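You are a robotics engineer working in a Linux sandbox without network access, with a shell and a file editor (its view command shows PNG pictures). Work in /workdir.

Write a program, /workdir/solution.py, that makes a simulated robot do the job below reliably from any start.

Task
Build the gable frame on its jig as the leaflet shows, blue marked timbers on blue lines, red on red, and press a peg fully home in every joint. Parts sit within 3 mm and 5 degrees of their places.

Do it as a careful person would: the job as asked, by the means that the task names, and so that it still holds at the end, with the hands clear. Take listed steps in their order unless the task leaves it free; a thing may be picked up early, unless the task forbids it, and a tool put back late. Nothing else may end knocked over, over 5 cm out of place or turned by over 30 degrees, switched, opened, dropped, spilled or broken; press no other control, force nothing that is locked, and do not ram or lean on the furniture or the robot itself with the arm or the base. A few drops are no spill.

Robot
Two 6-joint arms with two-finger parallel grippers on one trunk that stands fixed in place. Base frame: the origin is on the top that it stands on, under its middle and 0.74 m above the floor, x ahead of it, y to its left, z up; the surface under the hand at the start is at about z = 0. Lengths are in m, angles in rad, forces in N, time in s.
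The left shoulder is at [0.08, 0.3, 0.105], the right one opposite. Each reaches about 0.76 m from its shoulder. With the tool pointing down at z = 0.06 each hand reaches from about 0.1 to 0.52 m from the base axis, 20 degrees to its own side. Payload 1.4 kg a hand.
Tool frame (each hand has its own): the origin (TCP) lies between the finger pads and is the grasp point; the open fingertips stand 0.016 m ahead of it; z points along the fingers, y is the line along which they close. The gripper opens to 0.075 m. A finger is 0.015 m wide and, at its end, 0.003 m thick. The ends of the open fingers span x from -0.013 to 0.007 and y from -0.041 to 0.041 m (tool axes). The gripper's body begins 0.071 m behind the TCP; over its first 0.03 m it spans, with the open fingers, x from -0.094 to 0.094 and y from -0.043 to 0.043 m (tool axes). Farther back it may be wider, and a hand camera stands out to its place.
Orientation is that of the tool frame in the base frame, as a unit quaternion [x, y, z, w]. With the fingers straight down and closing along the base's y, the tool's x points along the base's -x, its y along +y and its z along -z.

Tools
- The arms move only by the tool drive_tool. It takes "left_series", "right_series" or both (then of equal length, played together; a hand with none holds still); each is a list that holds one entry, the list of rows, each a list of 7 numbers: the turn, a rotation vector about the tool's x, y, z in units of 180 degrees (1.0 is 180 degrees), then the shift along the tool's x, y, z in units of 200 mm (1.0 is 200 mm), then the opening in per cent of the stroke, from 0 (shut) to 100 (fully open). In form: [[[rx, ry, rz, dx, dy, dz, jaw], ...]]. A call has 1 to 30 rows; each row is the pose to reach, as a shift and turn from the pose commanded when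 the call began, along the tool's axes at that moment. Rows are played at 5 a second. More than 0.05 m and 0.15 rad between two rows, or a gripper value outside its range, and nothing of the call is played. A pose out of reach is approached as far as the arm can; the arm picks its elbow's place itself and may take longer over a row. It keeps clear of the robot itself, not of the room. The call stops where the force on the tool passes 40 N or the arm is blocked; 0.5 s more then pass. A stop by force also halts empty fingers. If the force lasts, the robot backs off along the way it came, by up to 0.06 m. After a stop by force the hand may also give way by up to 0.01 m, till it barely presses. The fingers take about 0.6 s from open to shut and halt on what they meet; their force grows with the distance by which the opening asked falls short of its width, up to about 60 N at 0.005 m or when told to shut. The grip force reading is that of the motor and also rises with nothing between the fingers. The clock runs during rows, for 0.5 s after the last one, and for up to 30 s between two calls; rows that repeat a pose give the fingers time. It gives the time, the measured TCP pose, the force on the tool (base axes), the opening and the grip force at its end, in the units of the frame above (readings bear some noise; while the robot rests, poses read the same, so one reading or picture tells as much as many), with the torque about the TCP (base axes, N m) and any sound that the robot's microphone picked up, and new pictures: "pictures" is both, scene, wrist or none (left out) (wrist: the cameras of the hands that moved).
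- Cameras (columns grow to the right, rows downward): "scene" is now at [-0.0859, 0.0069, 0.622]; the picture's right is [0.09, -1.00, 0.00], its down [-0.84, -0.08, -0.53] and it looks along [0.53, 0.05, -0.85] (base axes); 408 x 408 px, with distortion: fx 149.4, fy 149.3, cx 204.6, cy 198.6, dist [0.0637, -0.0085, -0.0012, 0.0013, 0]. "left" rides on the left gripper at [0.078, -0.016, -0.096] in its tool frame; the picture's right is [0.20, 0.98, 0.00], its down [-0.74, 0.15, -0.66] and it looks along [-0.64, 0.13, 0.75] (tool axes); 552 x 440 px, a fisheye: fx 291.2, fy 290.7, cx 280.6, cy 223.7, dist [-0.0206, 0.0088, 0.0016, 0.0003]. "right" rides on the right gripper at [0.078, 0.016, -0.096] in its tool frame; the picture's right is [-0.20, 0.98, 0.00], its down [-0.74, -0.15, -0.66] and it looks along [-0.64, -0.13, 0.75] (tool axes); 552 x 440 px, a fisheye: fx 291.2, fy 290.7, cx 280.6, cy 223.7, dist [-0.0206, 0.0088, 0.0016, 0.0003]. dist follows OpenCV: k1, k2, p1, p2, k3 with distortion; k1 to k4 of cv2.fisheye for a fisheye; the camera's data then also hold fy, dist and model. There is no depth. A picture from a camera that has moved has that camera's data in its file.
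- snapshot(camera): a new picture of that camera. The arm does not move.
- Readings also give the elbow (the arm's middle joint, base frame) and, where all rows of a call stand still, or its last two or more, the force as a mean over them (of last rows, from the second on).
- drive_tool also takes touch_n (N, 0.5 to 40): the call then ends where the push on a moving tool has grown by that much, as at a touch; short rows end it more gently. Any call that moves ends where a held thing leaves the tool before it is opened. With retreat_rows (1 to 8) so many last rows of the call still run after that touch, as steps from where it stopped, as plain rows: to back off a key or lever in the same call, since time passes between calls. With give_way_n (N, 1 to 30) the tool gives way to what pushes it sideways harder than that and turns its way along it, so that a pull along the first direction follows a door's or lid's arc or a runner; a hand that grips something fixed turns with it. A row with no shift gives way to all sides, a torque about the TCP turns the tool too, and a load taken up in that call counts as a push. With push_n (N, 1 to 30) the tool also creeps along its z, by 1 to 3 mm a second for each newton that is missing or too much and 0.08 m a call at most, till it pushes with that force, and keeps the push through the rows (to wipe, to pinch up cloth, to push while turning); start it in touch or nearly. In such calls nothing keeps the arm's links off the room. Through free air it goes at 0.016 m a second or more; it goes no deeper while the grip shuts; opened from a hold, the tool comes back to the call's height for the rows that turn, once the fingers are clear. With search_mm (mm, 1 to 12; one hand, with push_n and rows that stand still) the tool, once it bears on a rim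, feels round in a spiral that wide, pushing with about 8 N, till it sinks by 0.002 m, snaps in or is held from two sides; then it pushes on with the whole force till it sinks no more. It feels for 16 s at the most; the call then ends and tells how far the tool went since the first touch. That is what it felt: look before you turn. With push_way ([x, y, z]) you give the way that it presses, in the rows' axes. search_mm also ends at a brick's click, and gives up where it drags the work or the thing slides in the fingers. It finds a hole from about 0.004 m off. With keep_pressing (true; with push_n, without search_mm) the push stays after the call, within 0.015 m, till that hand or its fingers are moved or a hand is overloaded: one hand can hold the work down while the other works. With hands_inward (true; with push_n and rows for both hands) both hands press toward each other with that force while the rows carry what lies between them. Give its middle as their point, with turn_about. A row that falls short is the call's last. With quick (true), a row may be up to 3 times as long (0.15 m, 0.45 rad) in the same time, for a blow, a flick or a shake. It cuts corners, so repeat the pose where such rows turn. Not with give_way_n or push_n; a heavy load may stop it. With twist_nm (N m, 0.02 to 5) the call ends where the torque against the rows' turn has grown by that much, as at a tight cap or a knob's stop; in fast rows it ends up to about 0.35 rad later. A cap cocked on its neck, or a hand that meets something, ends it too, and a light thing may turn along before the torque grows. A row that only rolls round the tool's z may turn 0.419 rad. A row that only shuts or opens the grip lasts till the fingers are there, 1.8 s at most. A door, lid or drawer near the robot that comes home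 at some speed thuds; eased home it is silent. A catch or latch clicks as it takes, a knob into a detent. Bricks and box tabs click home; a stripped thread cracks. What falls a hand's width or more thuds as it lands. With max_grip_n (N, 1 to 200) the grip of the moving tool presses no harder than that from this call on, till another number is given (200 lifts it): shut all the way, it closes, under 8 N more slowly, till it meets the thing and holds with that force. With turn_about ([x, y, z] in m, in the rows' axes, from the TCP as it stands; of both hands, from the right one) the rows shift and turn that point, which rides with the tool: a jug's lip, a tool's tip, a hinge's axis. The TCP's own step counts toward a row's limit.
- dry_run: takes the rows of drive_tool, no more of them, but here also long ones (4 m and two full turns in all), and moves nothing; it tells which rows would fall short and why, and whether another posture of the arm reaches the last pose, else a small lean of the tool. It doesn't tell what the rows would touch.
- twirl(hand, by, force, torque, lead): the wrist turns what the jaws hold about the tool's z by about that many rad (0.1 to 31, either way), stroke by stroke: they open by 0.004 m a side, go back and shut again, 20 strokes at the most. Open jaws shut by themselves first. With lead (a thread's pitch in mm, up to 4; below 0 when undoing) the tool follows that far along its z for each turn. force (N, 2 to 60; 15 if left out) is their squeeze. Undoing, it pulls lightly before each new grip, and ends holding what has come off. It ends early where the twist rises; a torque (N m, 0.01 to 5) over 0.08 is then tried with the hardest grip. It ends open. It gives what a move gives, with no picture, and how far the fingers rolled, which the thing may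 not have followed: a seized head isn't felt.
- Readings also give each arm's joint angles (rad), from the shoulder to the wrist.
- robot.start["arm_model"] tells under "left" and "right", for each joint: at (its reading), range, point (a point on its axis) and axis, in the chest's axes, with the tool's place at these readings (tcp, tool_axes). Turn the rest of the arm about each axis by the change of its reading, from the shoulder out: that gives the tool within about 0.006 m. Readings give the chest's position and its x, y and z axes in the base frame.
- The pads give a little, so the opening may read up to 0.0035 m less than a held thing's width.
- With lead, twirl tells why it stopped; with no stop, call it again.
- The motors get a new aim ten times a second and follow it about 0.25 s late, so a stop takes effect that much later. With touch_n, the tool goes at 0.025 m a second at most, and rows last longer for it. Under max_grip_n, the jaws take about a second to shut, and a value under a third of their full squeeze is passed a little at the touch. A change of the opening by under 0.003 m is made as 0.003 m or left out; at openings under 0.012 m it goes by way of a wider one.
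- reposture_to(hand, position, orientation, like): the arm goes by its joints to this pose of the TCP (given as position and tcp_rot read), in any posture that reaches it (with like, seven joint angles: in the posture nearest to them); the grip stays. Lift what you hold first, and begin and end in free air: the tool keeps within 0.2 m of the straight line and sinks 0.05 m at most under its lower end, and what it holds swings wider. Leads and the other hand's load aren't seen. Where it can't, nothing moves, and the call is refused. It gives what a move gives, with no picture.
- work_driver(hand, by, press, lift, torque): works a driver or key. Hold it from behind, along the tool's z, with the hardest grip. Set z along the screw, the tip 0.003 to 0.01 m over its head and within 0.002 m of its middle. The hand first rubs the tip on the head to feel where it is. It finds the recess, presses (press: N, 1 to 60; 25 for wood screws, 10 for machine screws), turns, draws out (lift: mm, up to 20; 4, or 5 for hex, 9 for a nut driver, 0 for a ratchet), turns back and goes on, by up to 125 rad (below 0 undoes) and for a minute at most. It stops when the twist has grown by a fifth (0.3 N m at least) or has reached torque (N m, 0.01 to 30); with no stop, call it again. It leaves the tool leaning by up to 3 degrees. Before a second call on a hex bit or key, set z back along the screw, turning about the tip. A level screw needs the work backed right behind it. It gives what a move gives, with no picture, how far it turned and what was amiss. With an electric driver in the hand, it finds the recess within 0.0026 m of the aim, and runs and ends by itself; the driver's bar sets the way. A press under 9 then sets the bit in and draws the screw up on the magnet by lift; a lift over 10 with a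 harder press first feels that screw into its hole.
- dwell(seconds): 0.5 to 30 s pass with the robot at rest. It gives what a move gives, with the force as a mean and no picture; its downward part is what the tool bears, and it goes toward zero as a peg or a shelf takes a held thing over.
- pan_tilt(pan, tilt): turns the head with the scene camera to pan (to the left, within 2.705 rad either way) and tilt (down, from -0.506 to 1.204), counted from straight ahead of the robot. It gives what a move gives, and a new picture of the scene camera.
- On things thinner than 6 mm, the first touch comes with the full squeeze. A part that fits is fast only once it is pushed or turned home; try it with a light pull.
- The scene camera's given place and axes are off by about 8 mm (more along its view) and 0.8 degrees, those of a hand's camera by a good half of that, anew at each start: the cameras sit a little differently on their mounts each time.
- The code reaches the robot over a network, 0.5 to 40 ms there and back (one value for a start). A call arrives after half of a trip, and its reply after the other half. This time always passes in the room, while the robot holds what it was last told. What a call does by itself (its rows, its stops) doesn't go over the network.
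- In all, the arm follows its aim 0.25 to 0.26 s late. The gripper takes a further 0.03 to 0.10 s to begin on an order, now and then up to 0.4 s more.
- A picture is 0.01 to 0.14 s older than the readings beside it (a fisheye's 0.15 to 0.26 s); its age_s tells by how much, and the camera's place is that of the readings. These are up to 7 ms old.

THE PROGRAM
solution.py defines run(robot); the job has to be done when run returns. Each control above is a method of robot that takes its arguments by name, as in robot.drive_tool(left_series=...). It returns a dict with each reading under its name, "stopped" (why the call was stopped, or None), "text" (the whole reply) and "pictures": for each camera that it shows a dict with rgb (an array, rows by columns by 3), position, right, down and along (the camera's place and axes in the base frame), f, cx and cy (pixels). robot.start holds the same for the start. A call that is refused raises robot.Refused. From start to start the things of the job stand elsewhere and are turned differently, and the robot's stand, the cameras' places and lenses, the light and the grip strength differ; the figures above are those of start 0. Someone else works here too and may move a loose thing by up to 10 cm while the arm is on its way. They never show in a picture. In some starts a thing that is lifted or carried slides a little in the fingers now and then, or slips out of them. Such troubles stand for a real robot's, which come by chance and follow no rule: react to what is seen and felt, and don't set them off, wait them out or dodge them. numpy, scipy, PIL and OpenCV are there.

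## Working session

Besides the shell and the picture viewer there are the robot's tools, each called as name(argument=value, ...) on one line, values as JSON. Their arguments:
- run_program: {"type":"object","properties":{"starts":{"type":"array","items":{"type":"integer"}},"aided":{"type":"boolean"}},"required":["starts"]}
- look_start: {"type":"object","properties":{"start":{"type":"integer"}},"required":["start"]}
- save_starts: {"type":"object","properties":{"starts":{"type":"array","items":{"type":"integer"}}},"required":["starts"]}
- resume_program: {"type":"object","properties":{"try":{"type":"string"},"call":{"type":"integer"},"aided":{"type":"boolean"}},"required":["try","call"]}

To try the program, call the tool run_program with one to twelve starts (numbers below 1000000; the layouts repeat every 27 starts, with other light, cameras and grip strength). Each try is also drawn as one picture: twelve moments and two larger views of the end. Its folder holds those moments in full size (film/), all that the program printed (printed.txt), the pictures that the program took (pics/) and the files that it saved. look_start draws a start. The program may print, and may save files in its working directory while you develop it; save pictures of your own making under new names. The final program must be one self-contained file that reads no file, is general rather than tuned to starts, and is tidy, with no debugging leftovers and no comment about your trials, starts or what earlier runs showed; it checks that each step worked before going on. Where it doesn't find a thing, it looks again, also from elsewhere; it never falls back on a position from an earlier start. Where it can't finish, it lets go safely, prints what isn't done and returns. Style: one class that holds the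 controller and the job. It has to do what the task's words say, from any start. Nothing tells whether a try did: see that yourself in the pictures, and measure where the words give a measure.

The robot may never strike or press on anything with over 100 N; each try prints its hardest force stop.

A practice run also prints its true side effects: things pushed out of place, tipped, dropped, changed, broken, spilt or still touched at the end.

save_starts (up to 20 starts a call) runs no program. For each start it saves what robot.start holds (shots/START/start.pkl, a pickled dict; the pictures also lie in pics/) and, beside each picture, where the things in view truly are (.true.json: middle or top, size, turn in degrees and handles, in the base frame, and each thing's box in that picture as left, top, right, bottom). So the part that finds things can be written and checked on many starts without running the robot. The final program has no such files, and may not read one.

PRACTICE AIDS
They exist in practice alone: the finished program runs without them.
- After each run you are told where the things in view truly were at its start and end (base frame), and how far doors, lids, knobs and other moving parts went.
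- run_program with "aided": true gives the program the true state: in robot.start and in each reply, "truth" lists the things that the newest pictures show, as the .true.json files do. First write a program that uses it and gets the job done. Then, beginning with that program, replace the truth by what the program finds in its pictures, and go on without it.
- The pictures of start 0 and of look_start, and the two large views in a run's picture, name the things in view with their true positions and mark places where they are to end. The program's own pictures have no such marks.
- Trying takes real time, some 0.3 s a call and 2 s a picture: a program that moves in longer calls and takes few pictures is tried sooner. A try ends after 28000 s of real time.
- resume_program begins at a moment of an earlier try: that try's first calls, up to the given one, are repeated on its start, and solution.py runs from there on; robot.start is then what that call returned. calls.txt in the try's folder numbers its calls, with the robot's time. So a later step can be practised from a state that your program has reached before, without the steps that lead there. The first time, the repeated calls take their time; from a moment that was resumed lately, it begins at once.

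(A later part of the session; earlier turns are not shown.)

```bash
cd /workdir; cat src/e_motion.py src/g_grasp.py
```

```text
    # ---- what is in the way

    def hull(self, arm, opening=None):
        """Points on the gripper, its camera and what it holds, in the tool frame."""
        parts = [solid[::3] for solid in gripper_solids(arm.opening if opening is None else opening)]
        parts += [] if arm.held is None else [solid[::2] for solid in solids(arm.held, arm.grip)]
        return np.vstack(parts + [place(arm.mount) + 0.015 * np.r_[np.eye(3), -np.eye(3)]])

    def room(self, points):
        """Least distance of each set of points from the leaflet and the robot's body."""
        x, y, z = np.moveaxis(apply(inv(self.jig), points), -1, 0)
        leaflet = np.maximum.reduce([0.9 * (0.197 + 0.42 * z - x), np.abs(y) - 0.225, z - 0.28])
        return np.minimum(leaflet.min(-1), body_gap(points))

    def relief(self, things):
        """Heights in whole millimetres of the jig, its pins and these things."""
        ring = rim(0, 8)[:, :3] * PIN_RADIUS / HOLE_RADIUS
        prisms = [apply(self.jig, np.c_[BOARD, np.zeros(4)])]
        prisms += [apply(self.jig, ring + (*pin, PIN_HEIGHT)) for pin in PINS]
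        prisms += [prism for thing in things if thing.pose is not None for prism in solids(thing, thing.pose)]
        relief = np.zeros((1600, 1000), np.uint8)
        for prism in sorted(prisms, key=lambda points: points[:, 2].max()):
            cv2.fillConvexPoly(relief, cv2.convexHull(cell(prism)), round(prism[:, 2].max() / MM))
        return relief

    def things(self, but=None):
        return [thing for thing in (*self.timbers.values(), self.block, *self.pegs) if thing is not but]

    def reachable(self, arm, tools, hull, margin=0.05):
        """Whether the arm reaches these tool poses with room round the hull."""
        return (slack(self.joints(arm, tools)) > margin) & (self.room(apply(tools, hull)) > 5 * MM)

    # ---- moving

    def take(self, reply):
        self.reply = reply
        for arm in self.arms:
            arm.q, arm.width = inverse(arm.hand, self.read_pose(arm.hand)), reply[arm.hand + "_grip_width"]

    def resync(self, arm):
        """Commands the pose that the arm has, so that its commanded pose is known again."""
        q = np.clip(arm.q, LOWER + 0.01, UPPER - 0.01)
        pose = forward(arm.hand, q)
        with contextlib.suppress(self.robot.Refused):  # after a stop, the commanded pose is near enough to it
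            self.take(self.robot.reposture_to(hand=arm.hand, position=place(pose).tolist(),
                                              orientation=Rotation.from_matrix(pose[:3, :3]).as_quat().tolist()))
        arm.want, arm.aim, arm.way, arm.synced = q, q, np.zeros(6), True

    def drive(self, arm, aims, hold=0, look=False, **options):
        """Plays joint aims as rows of the tool; with look it gives the view at the end."""
        rows = [arm.aim]
        for aim in np.clip(aims, LOWER + 0.003, UPPER - 0.003):
            step = twist_between(*forward(arm.hand, np.array([rows[-1], aim])))
            count = int(max(norm(step[:3]) / 0.14, norm(step[3:]) / 0.045)) + 1
            rows += list(np.linspace(rows[-1], aim, count + 1)[1:])
        rows = np.array(rows[1:] + rows[-1:] * (hold + look))
        for first in range(0, len(rows), 30):
            part = rows[first:first + 30]
            steps = inv(forward(arm.hand, arm.aim)) @ forward(arm.hand, part)
            series = np.c_[Rotation.from_matrix(steps[:, :3, :3]).as_rotvec() / np.pi, place(steps) / 0.2,
                           np.full(len(part), 100 * arm.opening / STROKE)]
            pictures = "wrist" if look and first + 30 >= len(rows) else "none"
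            self.take(self.robot.drive_tool(**{arm.hand + "_series": [series.tolist()]}, pictures=pictures, **options))
            arm.aim = part[-1]
            arm.synced = not self.reply["stopped"] and "out of reach" not in self.reply["text"]
            missing = norm(place(forward(arm.hand, arm.q)) - place(forward(arm.hand, arm.want)))
            if self.reply["stopped"] or not arm.synced and missing > 0.012:
                raise Trouble(f"the {arm.hand} arm stopped short ({self.reply['stopped'] or 'out of reach'})")
        return self.make_view(arm, self.reply["pictures"][arm.hand]) if look else None

    def follow(self, arm, path, push=None, **options):
        """Leads the joints along a path; each aim runs ahead by what friction holds the joint back.

        A push is a point of the tool and the force with which it is to bear down by the end of the path."""
        aims = []
        for row, q in enumerate(path, 1):
            arm.way = np.where(np.abs(q - arm.want) > 2e-4, np.sign(q - arm.want), arm.way)
            arm.want = q
            aims.append(q + DRAG * arm.way)
            if push:
                aims[-1] += strain(arm.hand, q, push[0], [0, 0, -push[1] * min(1.5 * row / len(path), 1)])
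        return self.drive(arm, aims, **options)

    def wiggle(self, arm, point, rocking, sideways, down, **options):
        """Bears down on a point of the tool while a sideways force circles, and rocks with the leading side low.

        Rocking maps a level axis to the turn about it."""
        self.ready(arm)
        rows, tool = np.arange(1, 30), self.tool(arm, arm.q)
        ways = spin(Z, rows * np.pi / 3)[:, :3, 0] * np.sin(rows * np.pi / 29)[:, None]**0.6
        turns = motion(np.c_[np.cross([0, 0, 1], ways) @ rocking, 0 * ways], apply(tool, point[None])[0])
        aims = self.joints(arm, turns @ tool) + strain(arm.hand, arm.q, point, sideways * ways - (0, 0, down))
        arm.want, arm.way = arm.q, np.zeros(6)
        return self.drive(arm, np.where(np.isnan(aims), arm.q, aims), **options)

    def bear(self, arm, point, force):
        """Bears straight down with a point of the tool."""
        self.ready(arm)
        arm.want, arm.way = arm.q, np.zeros(6)
        self.drive(arm, np.linspace(arm.aim, arm.q + strain(arm.hand, arm.q, point, [0, 0, -force]), 5)[1:], hold=2)

    def ready(self, arm):
        if not arm.synced:
            self.resync(arm)

    def move(self, arm, tool, pace=0.02, **options):
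        """Takes the tool to a pose in a straight line, by at most pace a row."""
        self.ready(arm)
        start = self.tool(arm, arm.want)
        twist = twist_between(start, tool)
        shares = eased(max(norm(twist[3:]), norm(twist[:3]) / 3) / pace)
        path = self.joints(arm, motion(shares[:, None] * twist, place(start)) @ start)
        if slack(path).min() < -0.03:
            raise Trouble(f"the {arm.hand} arm does not reach there")
        return self.follow(arm, path, **options)

    def steer(self, arm, view, tool, **options):
        """Takes the tool to a pose from where the view shows it; a joint that goes on its way keeps its lag."""
        self.ready(arm)
        q = self.link_angles(arm)
        goal = self.joints(arm, tool @ inv(self.view_tool(view)) @ self.tool(arm))
        arm.want = np.where((goal - q) * arm.way < -MM, q, arm.want)
        if slack(goal) < -0.03:
            raise Trouble(f"the {arm.hand} arm does not reach there")
        return self.move(arm, self.tool(arm, goal + arm.want - q), **options)

    def ease(self, arm, **options):
        """Lets the arm rest where it is, without pushing on anything."""
        self.ready(arm)
        start, arm.want, arm.way = arm.aim, arm.q, np.zeros(6)
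        return self.drive(arm, np.linspace(start, arm.q, 4)[1:], **options)

    def rise(self, arm, height, **options):
        """Lifts the tool as straight up as the joints' limits allow."""
        self.ready(arm)
        path = [arm.want]
        for step in np.diff(eased(height / 0.015), prepend=0) * height:
            q = path[-1]
            slope = jacobian(arm.hand, q, place(forward(arm.hand, q))) * np.repeat([0.1, 1], 3)[:, None]
            stiffness = 1e-5 + 1e-6 / np.maximum(np.minimum(q - LOWER, UPPER - q) - 0.01, 1e-3)**3
            path.append(q + np.linalg.solve(slope.T @ slope + np.diag(stiffness), slope[5] * step))
        return self.follow(arm, path[1:], **options)

    def travel(self, arm, tool, **options):
        """Takes the tool to a pose by the joints, in an arc over everything on the table."""
        self.ready(arm)
        hull, goal = self.hull(arm), self.joints(arm, tool)
        if slack(goal) < 0:
            raise Trouble(f"the {arm.hand} arm does not reach there")
        lacking = TRAVEL_FLOOR - apply(self.tool(arm, arm.want), hull)[:, 2].min()
        if lacking > 0.01:
            self.rise(arm, lacking)
        shares, routes = np.linspace(0, 1, 61)[:, None], []
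        for back, fold, late in sorted(itertools.product((0, 0.06, 0.15, 0.3, 0.5), (0, 0.15, 0.4), (0, -1, 1)),
                                       key=lambda way: way[0] + way[1] + 0.2 * abs(way[2])):
            line = arm.want + (shares + late * (shares**2 - shares) * [-1, 0, 0, 0, 1, 1]) * (goal - arm.want)
            path = line + np.sin(np.pi * shares)**0.7 * [0, -back - fold, 1.4 * fold, 0.6 * back, 0, 0]
            path = np.clip(path, np.minimum(LOWER + 0.03, line), np.maximum(UPPER - 0.03, line))
            tools = self.tool(arm, path)
            points = apply(tools, hull)
            gaps = np.c_[points[..., 2].min(1) - TRAVEL_FLOOR, self.room(points) - 0.02]
            routes.append(((np.minimum(gaps[[0, -1]].min(0), 0) - gaps).max(), path, tools))
            if routes[-1][0] < MM:
                break
        shortfall, path, tools = min(routes, key=lambda route: route[0])
        if shortfall > 0.018:
            raise Trouble(f"the {arm.hand} arm finds no free way")
        steps = twist_between(tools[:-1], tools[1:])
        rows = np.r_[0, np.cumsum(np.maximum(norm(steps[:, :3]) / 0.125, norm(steps[:, 3:]) / 0.04) + 1e-6)]
        marks = eased(rows[-1]) * rows[-1]
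        return self.follow(arm, np.transpose([np.interp(marks, rows, angles) for angles in path.T]), **options)

    def look(self, arm):
        self.ready(arm)
        return self.drive(arm, [arm.aim], look=True)

    def set_opening(self, arm, opening, **options):
        self.ready(arm)
        arm.opening = float(np.clip(opening, 0, STROKE))
        return self.drive(arm, [arm.aim], hold=3, **options)

    def park(self, arm):
        """Takes an arm out of the other one's way."""
        spot = arm_base(arm.hand) + (0.27, 0.09 * SIDE[arm.hand], 0.02)
        if norm(place(self.tool(arm)) - spot) > 0.03:
            self.travel(arm, upright(arm.hand, spot, 0.15))

    def other(self, arm):
        return self.right if arm is self.left else self.left

    # ---- calibration

    def calibrate(self, arm):
        """Looks at the jig's lines from varied postures until the arm's errors are known."""
        self.park(self.other(arm))
        side, seen = SIDE[arm.hand], 0
        for x, y, z, roll, lean in CALIBRATION_POSES + CALIBRATION_POSES[::-1]:
            spot = apply(self.jig, np.array([[x, side * y - 0.04 * (side < 0), z]]))[0]
            tools = upright(arm.hand, spot, np.arange(0, 1, 0.1), side * roll, side * lean)
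            tools = tools[self.reachable(arm, tools, self.hull(arm), 0.1)]
            if len(tools):
                seen += self.sight_jig(self.travel(arm, tools[0], look=True))
            if seen == len(CALIBRATION_POSES):
                return
        if seen < 4:
            raise Trouble(f"the {arm.hand} camera does not find the jig")

    # ---- choosing grips

    def widened(self, but):
        """The relief of all other things, widened by one millimetre after another."""
        reliefs = [self.relief(self.things(but))]
        for step in range(7):
            reliefs.append(cv2.dilate(reliefs[-1], cv2.getStructuringElement(1 - step % 2, (3, 3))))
        return reliefs

    def costs(self, arm, tools, openings, reliefs):
        """How awkward each tool pose is, for the joints and for the room round the fingers; endless if it cannot be."""
        free = np.minimum(slack(self.joints(arm, tools)), slack(self.joints(arm, shift(z=APPROACH) @ tools)))
        able, costs = free > 0.03, np.full(free.shape, np.inf)
        points = apply(tools[able], np.vstack([finger_points(openings), place(arm.mount) + (0.02, 0, 0.01)]))
        column, row = np.moveaxis(cell(points), -1, 0)
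        margin = sum((relief[row, column] * MM < points[..., 2] + MM).all(-1) for relief in reliefs) - 1.0
        margin = np.minimum(margin, (self.room(points) + 8 * MM) / MM)
        costs[able] = np.where(margin > 0, 16 / np.maximum(margin, 1)**2 + 0.15 / free[able], np.inf)
        costs[able] += (np.maximum(0.045 - body_gap(points), 0) / 0.01)**2
        for failed in self.failed_grips:
            costs += 6 * (norm(tools[..., :3, 3] - place(failed)) < 0.02) * (norm(tools[..., :3, :3] - failed[:3, :3]).max(-1) < 0.35)
        return costs

    def free_spots(self, thing, reliefs, lying=np.eye(4)):
        """Poses within reach of both arms at which the thing would lie on level ground, clear of all else."""
        x, y, turn = grid(np.arange(-0.24, 0.16, 0.03), np.arange(-0.43, 0.35, 0.035), np.arange(0, 2 * np.pi, np.pi / 8))
        poses, body = self.jig @ shift(x, y) @ spin(Z, turn), np.vstack(solids(thing, lying))
        poses = level(poses, self.ground(place(poses)) - body[:, 2].min())
        points = apply(poses, body)
        clear = height(reliefs[-1], points).max(-1) < points[..., 2].min(-1) + MM
        borne = height(reliefs[0], points).min(-1) > points[..., 2].min(-1) - MM
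        return poses[clear & borne & (self.room(points) > 0.015)] @ lying

    # ---- gripping and letting go

    def reach_for(self, arm, tool, up=(0, 0, 1)):
        """Takes the open hand to a view from over a grip, which counts as failed until something is taken up with it."""
        self.park(self.other(arm))
        self.failed_grips.append(tool)
        arm.opening = 0.06
        return self.travel(arm, shift(*np.multiply(up, APPROACH)) @ tool, look=True)

    def shut(self, arm, width):
        """Closes the fingers; tells whether they hold something of this width."""
        with contextlib.suppress(Trouble):
            self.set_opening(arm, 0)
        return max(width - 5 * MM, 4 * MM) < arm.width < max(width, 2 * HEAD_RADIUS) + 3 * MM

    def grasp(self, arm, thing, grip, width):
        """Closes the fingers on a thing that is to sit in them as the grip says."""
        self.lose(thing, place(self.tool(arm)))
        if not self.shut(arm, width):
            self.let_go(arm, max(width, arm.width) + 12 * MM)
            raise Trouble(f"the fingers missed the {thing.name}")
        arm.held, arm.grip = thing, grip
        self.failed_grips.pop()

    def lift(self, arm, **options):
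        return self.move(arm, shift(z=APPROACH) @ self.tool(arm, arm.want), pace=0.01, **options)

    def let_go(self, arm, opening, **options):
        """Opens the fingers and lifts them straight off."""
        self.ease(arm)
        self.set_opening(arm, opening)
        arm.held = None
        return self.lift(arm, **options)

    @staticmethod
    def check_hold(arm):
        if arm.width < 3 * MM:
            raise Trouble(f"the {arm.held.name} slipped out")

    def measure_grip(self, view, doubt):
        """Measures how the held timber sits in the fingers; doubt is how far it may have slid (m)."""
        arm, tool, fits = view.arm, self.view_tool(view), []
        self.check_hold(arm)
        cov = spread([0.006, 12 * doubt, 0.006], [doubt, 0.7 * MM, doubt], tool)
        starts = shift(*np.insert(grid((0, -7, 7, -14, 14), (0, 5, -5)) * MM, 1, 0, 0)) @ spin(Y, [[0], [-0.12], [0.12]])
        for start in starts.reshape(-1, 4, 4):
            fits.append(fit_thing(view, arm.held, tool @ start @ arm.grip, cov, place(tool)))
            if fits[0].share > 0.76:
                break
        fit = max(fits, key=lambda fit: fit.evidence)
        if fit.share < 0.5:
            raise Trouble(f"the {arm.held.name} is not to be seen in the fingers")
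        arm.grip = inv(tool) @ fit.pose
        return view

    def lay_down(self, arm, pose):
        """Lays the held thing down at a pose."""
        thing = arm.held
        thing.joint = None
        self.park(self.other(arm))
        view = self.travel(arm, shift(z=APPROACH) @ pose @ inv(arm.grip), look=True)
        self.check_hold(arm)
        if thing.name != "peg":
            with contextlib.suppress(Trouble):
                self.measure_grip(view, 2 * MM)
        self.steer(arm, view, shift(z=-MM) @ pose @ inv(arm.grip), pace=0.008)
        self.let_go(arm, arm.width + 12 * MM)
        thing.pose = pose
        if thing.name == "peg":
            self.pegs.append(thing)

    def set_aside(self, arm):
        """Lays the held thing down at the nearest free spot that its grip allows."""
        thing, reliefs = arm.held, self.widened(arm.held)
        leans = spin(Y, np.pi / 2 + np.array([0, 0.5, 1.0])) if thing.name == "peg" else [np.eye(4)]
        for lying in leans:
            poses = self.free_spots(thing, reliefs, lying)
            costs = self.costs(arm, poses @ inv(arm.grip), [arm.width + 12 * MM], reliefs)
            if costs.min(initial=np.inf) < np.inf:
                return self.lay_down(arm, poses[(costs + 10 * norm(place(poses) - place(self.tool(arm)))).argmin()])
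        self.move(arm, shift(z=TRAVEL_FLOOR - apply(self.tool(arm), self.hull(arm))[:, 2].min() - 0.018) @ self.tool(arm))
        self.let_go(arm, arm.width + 12 * MM)

    def recover(self):
        """Brings both hands back to being empty and clear of the table."""
        for arm in self.arms:
            self.set_opening(arm, arm.opening)
            if arm.held is not None and arm.width < 3 * MM:
                self.lose(arm.held, place(self.tool(arm)))
                arm.held = None
            lacking = TRAVEL_FLOOR - apply(self.tool(arm), self.hull(arm))[:, 2].min()
            if lacking > 0:
                self.rise(arm, lacking)
        for arm in self.arms:
            if arm.held is not None:
                self.set_aside(arm)

    def persist(self, step, *arguments, tries=8):
        """Does a step of the job, and again after clearing up what went wrong."""
        for attempt in range(tries):
            try:
                if attempt:
                    self.recover()
                return step(*arguments)
            except (Trouble, self.robot.Refused) as trouble:
                print('TROUBLE', trouble, self.robot.n); dump(self, f'trouble{self.robot.n}.pkl')
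                reason = trouble
        raise Trouble(reason)
```

```bash
cd /workdir; cat src/h_timbers.py src/i_pegs.py
```

```text
    # ---- timbers

    @staticmethod
    def timber_grips(timber):
        """Tool poses in a timber's frame, by direction and tilt and then by place along it, and what speaks against each."""
        reach = min(timber.length / 2 - 0.015, 0.066)
        turn, tilt, along = grid((0, np.pi), np.linspace(-0.6, 0.6, 9), np.linspace(-reach, reach, 19))
        deepest = 9 if "brace" in timber.name else 15  # a brace leaves little room for the inner finger
        tools = (shift(along, 0, -np.minimum(15 - 7 * np.abs(np.sin(tilt)), deepest) * MM) @ spin(Z, turn) @ DOWN @ spin(Y, -tilt)
                 @ shift(MM, 0, -FINGERTIP))
        ahead = apply(inv(tools), timber.holes)[..., 0]
        notched = np.maximum(0.028 - np.abs(timber.holes[:, 0] - along[:, None]).min(1), 0)
        costs = (along / 0.045)**2 + (tilt / 0.5)**2 + 2 * (tilt > 0.5) + (notched / 0.01)**2 + 0.5 * (np.abs(ahead - 0.045).min(1) > 0.03)
        return tools.reshape(18, -1, 4, 4), costs.reshape(18, -1)

    def hole(self, name, mate):
        """The middle of the hole at which a timber meets another."""
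        timber = self.timbers[name]
        return apply(timber.pose, timber.holes)[timber.mates.index(mate)]

    def seat_pose(self, timber):
        """Where a timber belongs: in line with the tie beam, and with its holes over those of the seated timbers."""
        tie = self.timbers["tie beam"]
        pose = tie.pose @ inv(tie.seat) @ timber.seat if tie.seated else self.jig @ timber.seat
        mates = [name for name in timber.mates if self.timbers[name].seated]
        if mates:
            own = timber.holes[[timber.mates.index(name) for name in mates]]
            goals = np.array([self.hole(name, timber.name) for name in mates])
            if len(mates) > 1:
                span = (goals[1] - goals[0]) * np.sign(own[1, 0] - own[0, 0])
                pose = spin(Z, np.arctan2(span[1], span[0]))
            pose = shift(*(goals - apply(pose, own)).mean(0)) @ pose
        return level(pose, BOARD_TOP + HEIGHT)

    def plan_timber(self, timber):
        """The arm and the tool pose to pick a timber with, and where to lay it down if that grip does not suit its seat."""
        reliefs, (tools, costs) = self.widened(timber), self.timber_grips(timber)
        openings, leans = (2 * HALF, TIMBER_OPENING), np.array([0, -0.12, 0.12, -0.25, 0.25])
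        leaned = (shift(z=np.abs(leans) * 0.012 - HEIGHT / 2) @ spin(X, leans) @ shift(z=HEIGHT / 2))[:, None, None] @ tools
        picks, seats, plans = {}, {}, []
        for arm in self.arms:
            picks[arm.hand] = (self.costs(arm, timber.pose @ leaned, openings, reliefs) + costs
                               + 50 * leans[:, None, None]**2)
            seats[arm.hand] = self.costs(arm, self.seat_pose(timber) @ tools, [2 * HALF], reliefs)
            total = picks[arm.hand] + seats[arm.hand]
            plans.append((total.min(), arm, leaned.reshape(-1, 4, 4)[total.argmin()], None))
        if min(plan[0] for plan in plans) > 8:
            stops, rows = self.free_spots(timber, reliefs), np.arange(len(tools))
            onward = np.full(len(stops), np.inf)
            for arm in self.arms:
                best = (seats[arm.hand] + costs).argmin(1)
                total = self.costs(arm, stops[:, None] @ tools[rows, best], openings, reliefs)
                onward = np.minimum(onward, (total + (seats[arm.hand] + costs)[rows, best]).min(1))
            order = np.argsort(onward)[:150]
            for arm in self.arms:
                lean, best = np.divmod(picks[arm.hand].swapaxes(0, 1).reshape(len(rows), -1).argmin(1), tools.shape[1])
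                total = self.costs(arm, stops[order, None] @ tools[rows, best], openings, reliefs)
                total += onward[order, None] + picks[arm.hand][lean, rows, best] + 3
                stop, row = np.unravel_index(total.argmin(), total.shape)
                plans.append((total.min(), arm, leaned[lean[row], row, best[row]], stops[order[stop]]))
        cost, *plan = min(plans, key=lambda plan: plan[0])
        if np.isinf(cost):
            raise Trouble(f"no grip suits the {timber.name}")
        return plan

    def pick_timber(self, arm, timber, tool):
        """Takes up a timber with the tool at this pose in the timber's frame."""
        planned, up = timber.pose, unit(np.cross(tool[:3, 1], np.cross([0, 0, 1], tool[:3, 1])))
        view = self.reach_for(arm, planned @ tool, planned[:3, :3] @ up)
        self.review(view)
        arm.opening = TIMBER_OPENING
        for lift in (0.022, 0):
            if timber.pose is not None:
                fit = fit_thing(view, timber, timber.pose, spread([0.004, 0.004, 0.02], [2 * MM, 2 * MM, MM]))
                timber.pose = fit.pose
                if fit.share < 0.55:
                    self.lose(timber, place(planned))
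            if timber.pose is None or norm(apply(timber.pose, timber.holes) - apply(planned, timber.holes)).max() > 6 * MM:
                raise Trouble(f"the {timber.name} has moved")
            view = self.steer(arm, view, timber.pose @ shift(*up * lift) @ tool, pace=0.008, look=lift > 0)
        grip = inv(tool) @ motion([np.arctan(tool[2, 1] / tool[1, 1]), 0, 0, 0, 0, 0], [0, 0, -HEIGHT / 2])
        self.grasp(arm, timber, shift(y=-(grip @ [0, 0, -HEIGHT / 2, 1])[1]) @ grip, 2 * HALF)
        self.lift(arm)

    def seat_error(self, view, doubt=MM):
        """Adds to the view how far the held timber's holes are from their seat, sideways and in height."""
        timber = view.arm.held
        self.localise(self.measure_grip(view, doubt))
        miss = apply(self.view_tool(view) @ view.arm.grip, timber.holes) - apply(self.seat_pose(timber), timber.holes)
        view.off, view.high = norm(miss[:, :2]).max(), miss[:, 2].max()
        print('    ', self.robot.n, ((miss @ self.seat_pose(timber)[:3, :3])[[0, -1]] * 1e3).round(1).tolist())
        return view

    def hover(self, view, lift, tolerance, tries=1, **options):
        """Steers the held timber to a height over its seat, and again while it is too far off."""
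        arm = view.arm
        for _ in range(tries):
            goal = shift(z=lift) @ self.seat_pose(arm.held) @ inv(arm.grip)
            view = self.seat_error(self.steer(arm, view, goal, pace=0.005, look=True, **options))
            if view.off < tolerance:
                break
        return view

    def seat_timber(self, arm):
        """Steers the held timber over its seat, works it into the notches and trues it up."""
        timber = arm.held
        view = self.travel(arm, shift(z=APPROACH) @ self.seat_pose(timber) @ inv(arm.grip), look=True)
        self.seat_error(view, 3 * MM)
        if np.isinf(self.costs(arm, self.seat_pose(timber) @ inv(arm.grip)[None], [2 * HALF], self.widened(timber))[0]):
            raise Trouble(f"the {timber.name} has slid in the fingers")
        joints = timber.holes[[self.timbers[name].seated for name in timber.mates]]
        joints = joints if len(joints) else timber.holes
        axes = self.seat_pose(timber)[:3, :3]
        rocking = axes @ np.diag([0.06, min(0.04, 4 * MM / (np.ptp(timber.holes[:, 0]) + MM)), 0]) @ axes.T
        for attempt in range(10):
            point = apply(arm.grip, joints).mean(0)
            if view.high > 0.013:
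                view = self.hover(view, 0.025, 2 * MM, 3)
            if view.high > 0.006:
                view = self.hover(self.hover(view, 0.014, 1.4 * MM, 3), 0, 0, push=(point, 1))
            if MM < view.high < 0.006:
                view = self.hover(view, 0, 0, push=(point, 3 + attempt))
            if 2 * MM < view.high < 0.013:
                print('    wiggle')
                view = self.seat_error(self.wiggle(arm, point, rocking, 2.5 + 0.5 * min(attempt, 4), 4, look=True))
            if view.high < 2 * MM:
                break
        else:
            raise Trouble(f"the {timber.name} does not go into its seat")
        if view.off > 0.7 * MM:
            self.ease(arm)
            view = self.hover(view, 1.5 * MM, 0.7 * MM, 6)
        if view.high > 3 * MM:
            view = self.hover(view, 0, 0)
        pose = self.view_tool(view) @ arm.grip
        view = self.let_go(arm, SEAT_OPENING, look=True)
        timber.pose, timber.seated = level(pose, BOARD_TOP + HEIGHT), True
        self.localise(view)
        print('  seated', {k: round(float(norm(v[:2])) * 1e3, 1) for k, v in self.offsets().items()})

    def offsets(self):
        """For each joint of two seated timbers, the step from the lower hole to the upper one."""
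        return {i: self.hole(upper, lower) - self.hole(lower, upper) for i, (lower, upper, _) in enumerate(JOINTS)
                if self.timbers[lower].seated and self.timbers[upper].seated}

    def fit_timber(self, timber):
        """Brings one timber from wherever it lies into its seat."""
        while not timber.seated:
            if timber.pose is None:
                self.find(timber)
            arm, tool, stop = self.plan_timber(timber)
            print(timber.name, arm.hand, stop is not None, place(tool) * 1e3, tool[:3, 2], self.robot.n)
            self.pick_timber(arm, timber, tool)
            if stop is None:
                self.seat_timber(arm)
            else:
                self.lay_down(arm, stop)

    # ---- taking up pegs

    @staticmethod
    def peg_grips(width):
        """Tool poses in a lying peg's frame for its shank, its head or its ends, what speaks against each,
        and which of them leave the head free for the other hand."""
        ends, shank = width == HEAD + SHANK, width == 2 * SHANK_RADIUS
        turn, tilt, lean, clear, other = grid((0, np.pi), np.linspace(-0.6, 0.6, 9), (0, -0.2, 0.2, -0.4, 0.4),
                                              (0.5 * MM, 3 * MM), [0] if shank else (0, -1, 1))
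        tools = (spin(Y, np.pi / 2) @ spin(Z, turn + (np.pi / 2 if ends else 0.3 * other)) @ spin(X, lean)
                 @ spin(Y, tilt) @ shift(MM + 3 * MM * other * ends, 0, -FINGERTIP))
        points = apply(tools, finger_points([width + PEG_ROOM]))
        depth = HEAD_RADIUS - clear - points[..., 0].max(1)
        beside, above = (np.where(points[..., 0] + depth[:, None] > -reach, points[..., 2], 1).min(1)
                         for reach in (HEAD_RADIUS + MM, 24 * MM))
        along = 3.5 * MM - beside if shank else (SHANK * ends - HEAD) / 2
        costs = ((6 * MM - depth) / (3 * MM))**2 + other**2 + 2 * ends
        keep = depth > -3 * MM
        return (shift(depth, 0, along) @ tools)[keep], costs[keep], (shank & (beside - above < 2.6 * MM))[keep]

    @staticmethod
    def head_grip(tilt):
        """A peg's pose in the tool frame when the fingers hold its head from behind, with the tip tilted toward the camera."""
        return shift(-1.5 * MM, 0, FINGERTIP) @ spin(Y, tilt) @ shift(z=5 * MM + 7 * MM * np.abs(np.sin(tilt)))

    def plan_head_grip(self, arm, poses, reliefs, tilts=HEAD_TILTS):
        """For each pose of a standing peg and each tilt, the least cost of holding its head, and the turn for that."""
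        turns = np.arange(0, 2 * np.pi, 0.1)
        tools = poses[:, None, None] @ spin(Z, turns) @ inv(self.head_grip(np.array(tilts)))[:, None]
        bend, roll = np.moveaxis(np.nan_to_num(self.joints(arm, tools)[..., 4:]), -1, 0)
        costs = self.costs(arm, tools, [2 * HEAD_RADIUS + PEG_ROOM], reliefs) + 4 * bend**2 + roll**2 / 2
        return costs.min(-1) + (np.array(tilts) / 0.4)**2, turns[costs.argmin(-1)]

    def plan_peg(self, peg):
        """The best grip on a peg: cost, arm, tool pose in the peg's frame, width, and whether it leads on to a joint."""
        reliefs, plans = self.widened(peg), []
        for arm in (self.right, self.left):
            if standing(peg):
                homes = np.array([self.home(joint) for joint in ([peg.joint] if peg.joint else self.open_joints())])
                costs, turns = self.plan_head_grip(arm, np.r_[peg.pose[None], homes], reliefs)
                total = costs[0] + costs[1:].min(0)
                tool = spin(Z, turns[0, total.argmin()]) @ inv(self.head_grip(HEAD_TILTS[total.argmin()]))
                plans.append((total.min(), arm, tool, 2 * HEAD_RADIUS, True))
                continue
            for width in (2 * SHANK_RADIUS, 2 * HEAD_RADIUS, HEAD + SHANK):
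                tools, costs, handy = self.peg_grips(width)
                handy &= arm is self.right
                total = self.costs(arm, peg.pose @ tools, [width, width + PEG_ROOM], reliefs) + costs + 5 * ~handy
                plans.append((total.min(), arm, tools[total.argmin()], width, handy[total.argmin()]))
        return min(plans, key=lambda plan: plan[0])

    def pick_peg(self, arm, peg, tool, width):
        """Takes up a peg with the tool at this pose in the peg's frame."""
        planned = peg.pose
        view = self.reach_for(arm, planned @ tool)
        self.review(view)
        self.lose(peg, place(planned))
        self.add_pegs([new for new in self.detect_pegs([view], place(planned)) if new.score > 0.62])
        same = [new for new in self.pegs if not new.joint and norm(spine(new.pose) - spine(planned)).max() < 7 * MM]
        if not same:
            raise Trouble("a peg has moved")
        peg, arm.opening = same[0], width + PEG_ROOM
        view = self.steer(arm, view, shift(z=0.018) @ peg.pose @ tool, pace=0.008, look=True)
        if not standing(peg):
            peg.pose = fit_thing(view, peg, peg.pose, spread([0.003, 0.003, 0.05], [MM, MM, 0.1 * MM]), radii=(5, 3, 2.5)).pose
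        self.steer(arm, view, shift(z=0 if standing(peg) else -1.5 * MM) @ peg.pose @ tool, pace=0.005)
        self.grasp(arm, peg, inv(tool), width)
        self.lift(arm)
        print('   picked', self.robot.n, round(float(peg.score), 2), arm.width)

    def lay_handy(self, arm):
        """Lays the held peg down where the right hand gets a good grip on its shank."""
        reliefs, (tools, costs, handy) = self.widened(arm.held), self.peg_grips(2 * SHANK_RADIUS)
        poses = self.free_spots(arm.held, reliefs, spin(Y, np.pi / 2))
        total = self.costs(arm, poses @ inv(arm.grip), [arm.width + PEG_ROOM], reliefs)
        total += 3 * norm(place(poses) - place(self.tool(arm)))
        total += self.costs(self.right, poses[:, None] @ tools[np.argsort(costs + 99 * ~handy)[:3]], [2 * SHANK_RADIUS + PEG_ROOM], reliefs).min(1)
        if np.isinf(total.min()):
            raise Trouble("there is no handy place for a peg")
        self.lay_down(arm, poses[total.argmin()])

    def hand_over(self, tilt):
        """The right hand holds out a peg by its shank, and the left one takes it by the head."""
        left, right, peg, grip = self.left, self.right, self.right.held, self.head_grip(tilt)
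        across = unit(np.cross(right.grip[:3, 2], [0, 0, 1]))
        right.grip[:3, :2] = np.c_[np.cross(across, right.grip[:3, 2]), across]
        meeting = forward("right", HANDOVER) @ shift(7 * MM, 0, 10 * MM) @ spin(Y, -np.pi / 2)
        view = self.travel(right, meeting @ inv(right.grip), look=True)
        self.check_hold(right)
        with contextlib.suppress(Trouble):
            self.localise(view)
        left.opening, tool = 0.026, self.view_tool(view) @ right.grip @ spin(Z, np.pi / 2) @ inv(grip)
        view = self.travel(left, tool @ shift(z=-APPROACH), look=True)
        with contextlib.suppress(Trouble):
            self.localise(view)
        before = self.tool(right)
        self.steer(left, view, tool, pace=0.008)
        print('    meet', twist_between(before, self.tool(right))[3:] * 1e3)
        if self.shut(left, 2 * HEAD_RADIUS):
            left.held, left.grip, right.held = peg, grip, None
        self.set_opening(left if left.held is None else right, 0.03)
        self.move(left, self.tool(left, left.want) @ shift(z=-APPROACH), pace=0.012)
        print('   handed', self.robot.n, left.width)
        if left.held is None:
            raise Trouble("the left hand missed a peg")

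    # ---- driving pegs home

    def open_joints(self):
        return [joint for joint in JOINTS if joint not in [peg.joint for peg in self.pegs]]

    def home(self, joint):
        """The pose of a peg that is home in a joint."""
        return shift(*self.hole(joint[1], joint[0])) @ DOWN

    def measure_peg(self, view):
        """Measures how a peg that is held by the head sits in the fingers, save for its tip's distance from the camera."""
        arm, tool = view.arm, self.view_tool(view)
        tip, axes = apply(tool @ arm.grip, TIP[None])[0], tool.copy()
        axes[:3, 2] = unit(tip - place(view.pose))
        axes[:3, 0] = unit(np.cross(axes[:3, 1], axes[:3, 2]))
        cov = spread([0.02, 0.1, 0.02], [2 * MM, 0.7 * MM, 0.01 * MM], axes)
        fits = [fit_thing(view, arm.held, motion(np.r_[pitch * axes[:3, 1], across * axes[:3, 0]], tip) @ tool @ arm.grip,
                          cov, tip, radii=(5, 3, 2.5))
                for pitch, across in grid((0, -0.15, 0.15, -0.3, 0.3), (0, -3 * MM, 3 * MM)).T]
        fit = max(fits, key=lambda fit: fit.evidence)
        if fit.share > 0.55:
            arm.grip = inv(tool) @ fit.pose
        print('    measured', self.robot.n, fit.count, round(fit.share, 2), arm.grip[0, 2].round(2), apply(arm.grip, TIP[None])[0] * 1e3)

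    def peg_error(self, view):
        """Adds to the view the held peg's tip, how far that is off its hole, and how high over its home."""
        self.check_hold(view.arm)
        view.tip = apply(self.view_tool(self.localise(view)) @ view.arm.grip, TIP[None])[0]
        miss = view.tip - apply(self.home(view.arm.held.joint), TIP[None])[0]
        view.off, view.high = norm(miss[:2]), miss[2]
        print('    ', self.robot.n, (miss * 1e3).round(1), self.reply[view.arm.hand + '_contact_force'])
        return view

    def slide_on_ray(self, view, way, length):
        """Corrects the held peg's distance from the camera, so that its tip goes so far this way."""
        ray = unit(view.tip - place(view.pose))
        view.arm.grip = shift(*length / (ray @ way) * ray @ self.view_tool(view)[:3, :3]) @ view.arm.grip

    def enter_hole(self, arm, turn):
        """Steers the held peg's tip into its hole; where it lands on the rim, that tells its distance from the camera."""
        def goal(high):
            return shift(z=high) @ self.home(arm.held.joint) @ spin(Z, turn) @ inv(arm.grip)

        self.park(self.other(arm))
        view = self.travel(arm, goal(SHANK + 0.025), look=True)
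        for attempt in range(9):
            self.measure_peg(self.peg_error(view))
            for _ in range(4 if attempt else 2):
                view = self.peg_error(self.steer(arm, view, goal(SHANK + (4 if attempt else 7) * MM), pace=0.006, look=True))
                if view.off < MM:
                    break
            self.steer(arm, view, goal(SHANK - 6 * MM), pace=0.004, push=(place(arm.grip), 2))
            self.bear(arm, apply(arm.grip, TIP[None])[0], 18)
            view = self.peg_error(self.ease(arm, look=True))
            print('    tip', sample(view.oak, project(view, view.tip[None])), colours(view, project(view, view.tip[None])))
            if view.high < SHANK - 2 * MM and sample(view.oak, project(view, view.tip[None]))[0] < 0.5:
                way = unit((view.tip - place(view.pose)) * (1, 1, 0))
                self.slide_on_ray(view, way, (place(goal(0) @ arm.grip) - view.tip) @ way)
                print('   entered', attempt, apply(arm.grip, TIP[None])[0] * 1e3)
                return
            self.slide_on_ray(view, np.eye(3)[Z], SHANK - view.high)
            view = self.move(arm, shift(z=0.02) @ self.tool(arm), pace=0.008, look=True)
        raise Trouble("a peg does not find its hole")

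    def press_peg(self, arm):
        """Presses the held peg home, works the timbers into line where it sticks, lets go and looks how it sits."""
        peg, tip = arm.held, apply(arm.grip, TIP[None])[0]
        for attempt in range(6):
            self.bear(arm, tip, 28); z0 = self.reply[arm.hand + '_position'][2]
            self.wiggle(arm, tip, np.diag([0.03, 0.03, 0]), 2, 29 + attempt); z1 = self.reply[arm.hand + '_position'][2]
            self.bear(arm, tip, 32 + attempt)
            print('     bear', self.reply[arm.hand + '_contact_force'], np.diff([z0, z1, self.reply[arm.hand + '_position'][2]]) * 1e3)
            view = self.peg_error(self.ease(arm, look=True))
            if view.high < 4 * MM:
                break
            print('    wiggle')
            self.wiggle(arm, tip, np.diag([0.05, 0.05, 0]), 3.5 + 0.7 * attempt, 4)
        clearance = -apply(inv(arm.grip), finger_points([0]))[:, 2].max()
        view = self.let_go(arm, 2 * HEAD_RADIUS + PEG_ROOM, look=True)
        peg.pose = self.home(peg.joint)
        self.pegs.append(peg)
        peg.seated = self.standing_out(view, peg) < 1.5 * MM and clearance > 0.5 * MM
        print('  clearance', clearance * 1e3, peg.seated)

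    def standing_out(self, view, peg):
        """Measures how far a peg stands out of its joint."""
        self.localise(view)
        home = self.home(peg.joint)
        fits = [fit_edges(view, silhouette(view, shift(z=high) @ home)[PEG_OUTLINE[:, 2] <= 0], view.free, place(home),
                          spread([0.005] * 3, [0.3 * MM, 0.3 * MM, 2 * MM]), (3, 2.5, 2.5)) for high in np.arange(0, 14, 2) * MM]
        best = np.argmax([fit.count for fit in fits])
        peg.pose = fits[best].motion @ shift(z=2 * MM * best) @ home
        print('  checked', self.robot.n, [fit.count for fit in fits], round(fits[best].share, 2), (place(peg.pose) - place(home)) * 1e3)
        return peg.pose[2, 3] - home[2, 3]

    def regrip(self, arm, peg, tool):
        """Takes a peg that stands in its joint by the head."""
        view = self.reach_for(arm, peg.pose @ tool)
        self.standing_out(view, peg)
        arm.opening = 2 * HEAD_RADIUS + PEG_ROOM
        view = self.localise(self.steer(arm, view, shift(z=0.02) @ peg.pose @ tool, pace=0.008, look=True))
        view = self.localise(self.steer(arm, view, shift(z=2 * MM) @ peg.pose @ tool, pace=0.005, look=True))
        self.grasp(arm, peg, inv(self.view_tool(view)) @ peg.pose, 2 * HEAD_RADIUS)

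    def fit_peg(self):
        """Brings one more peg home."""
        done = len(self.seated_pegs())
        while len(self.seated_pegs()) == done:
            plans = [(self.plan_peg(peg), peg) for peg in self.pegs if not peg.seated]
            (cost, arm, tool, width, handy), peg = min(plans, key=lambda plan: plan[0][0] - 20 * standing(plan[1]))
            print('peg', self.robot.n, round(cost, 1), arm.hand, width, handy, place(peg.pose) * 1e3, inv(tool)[:3, 2])
            if np.isinf(cost):
                raise Trouble("no grip suits a peg")
            if peg.joint:
                self.regrip(arm, peg, tool)
                self.press_peg(arm)
                continue
            upright_peg = standing(peg)
            self.pick_peg(arm, peg, tool, width)
            if upright_peg:
                joints, tilts = self.open_joints(), [np.arcsin(arm.grip[0, 2])]
            elif handy:
                joints, tilts, arm = self.open_joints()[:1], HEAD_TILTS, self.left
            else:
                self.lay_handy(arm)
                continue
            costs, turns = self.plan_head_grip(arm, np.array([self.home(joint) for joint in joints]), self.widened(None), tilts)
            joint, tilt = np.unravel_index(costs.argmin(), costs.shape)
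            print('   joint', joints[joint], tilts[tilt], costs.min().round(1), 'nominal', apply(self.head_grip(tilts[tilt]), TIP[None])[0] * 1e3)
            if arm.held is None:
                self.hand_over(tilts[tilt])
            arm.held.joint = joints[joint]
            self.enter_hole(arm, turns[joint, tilt])
            self.press_peg(arm)
```

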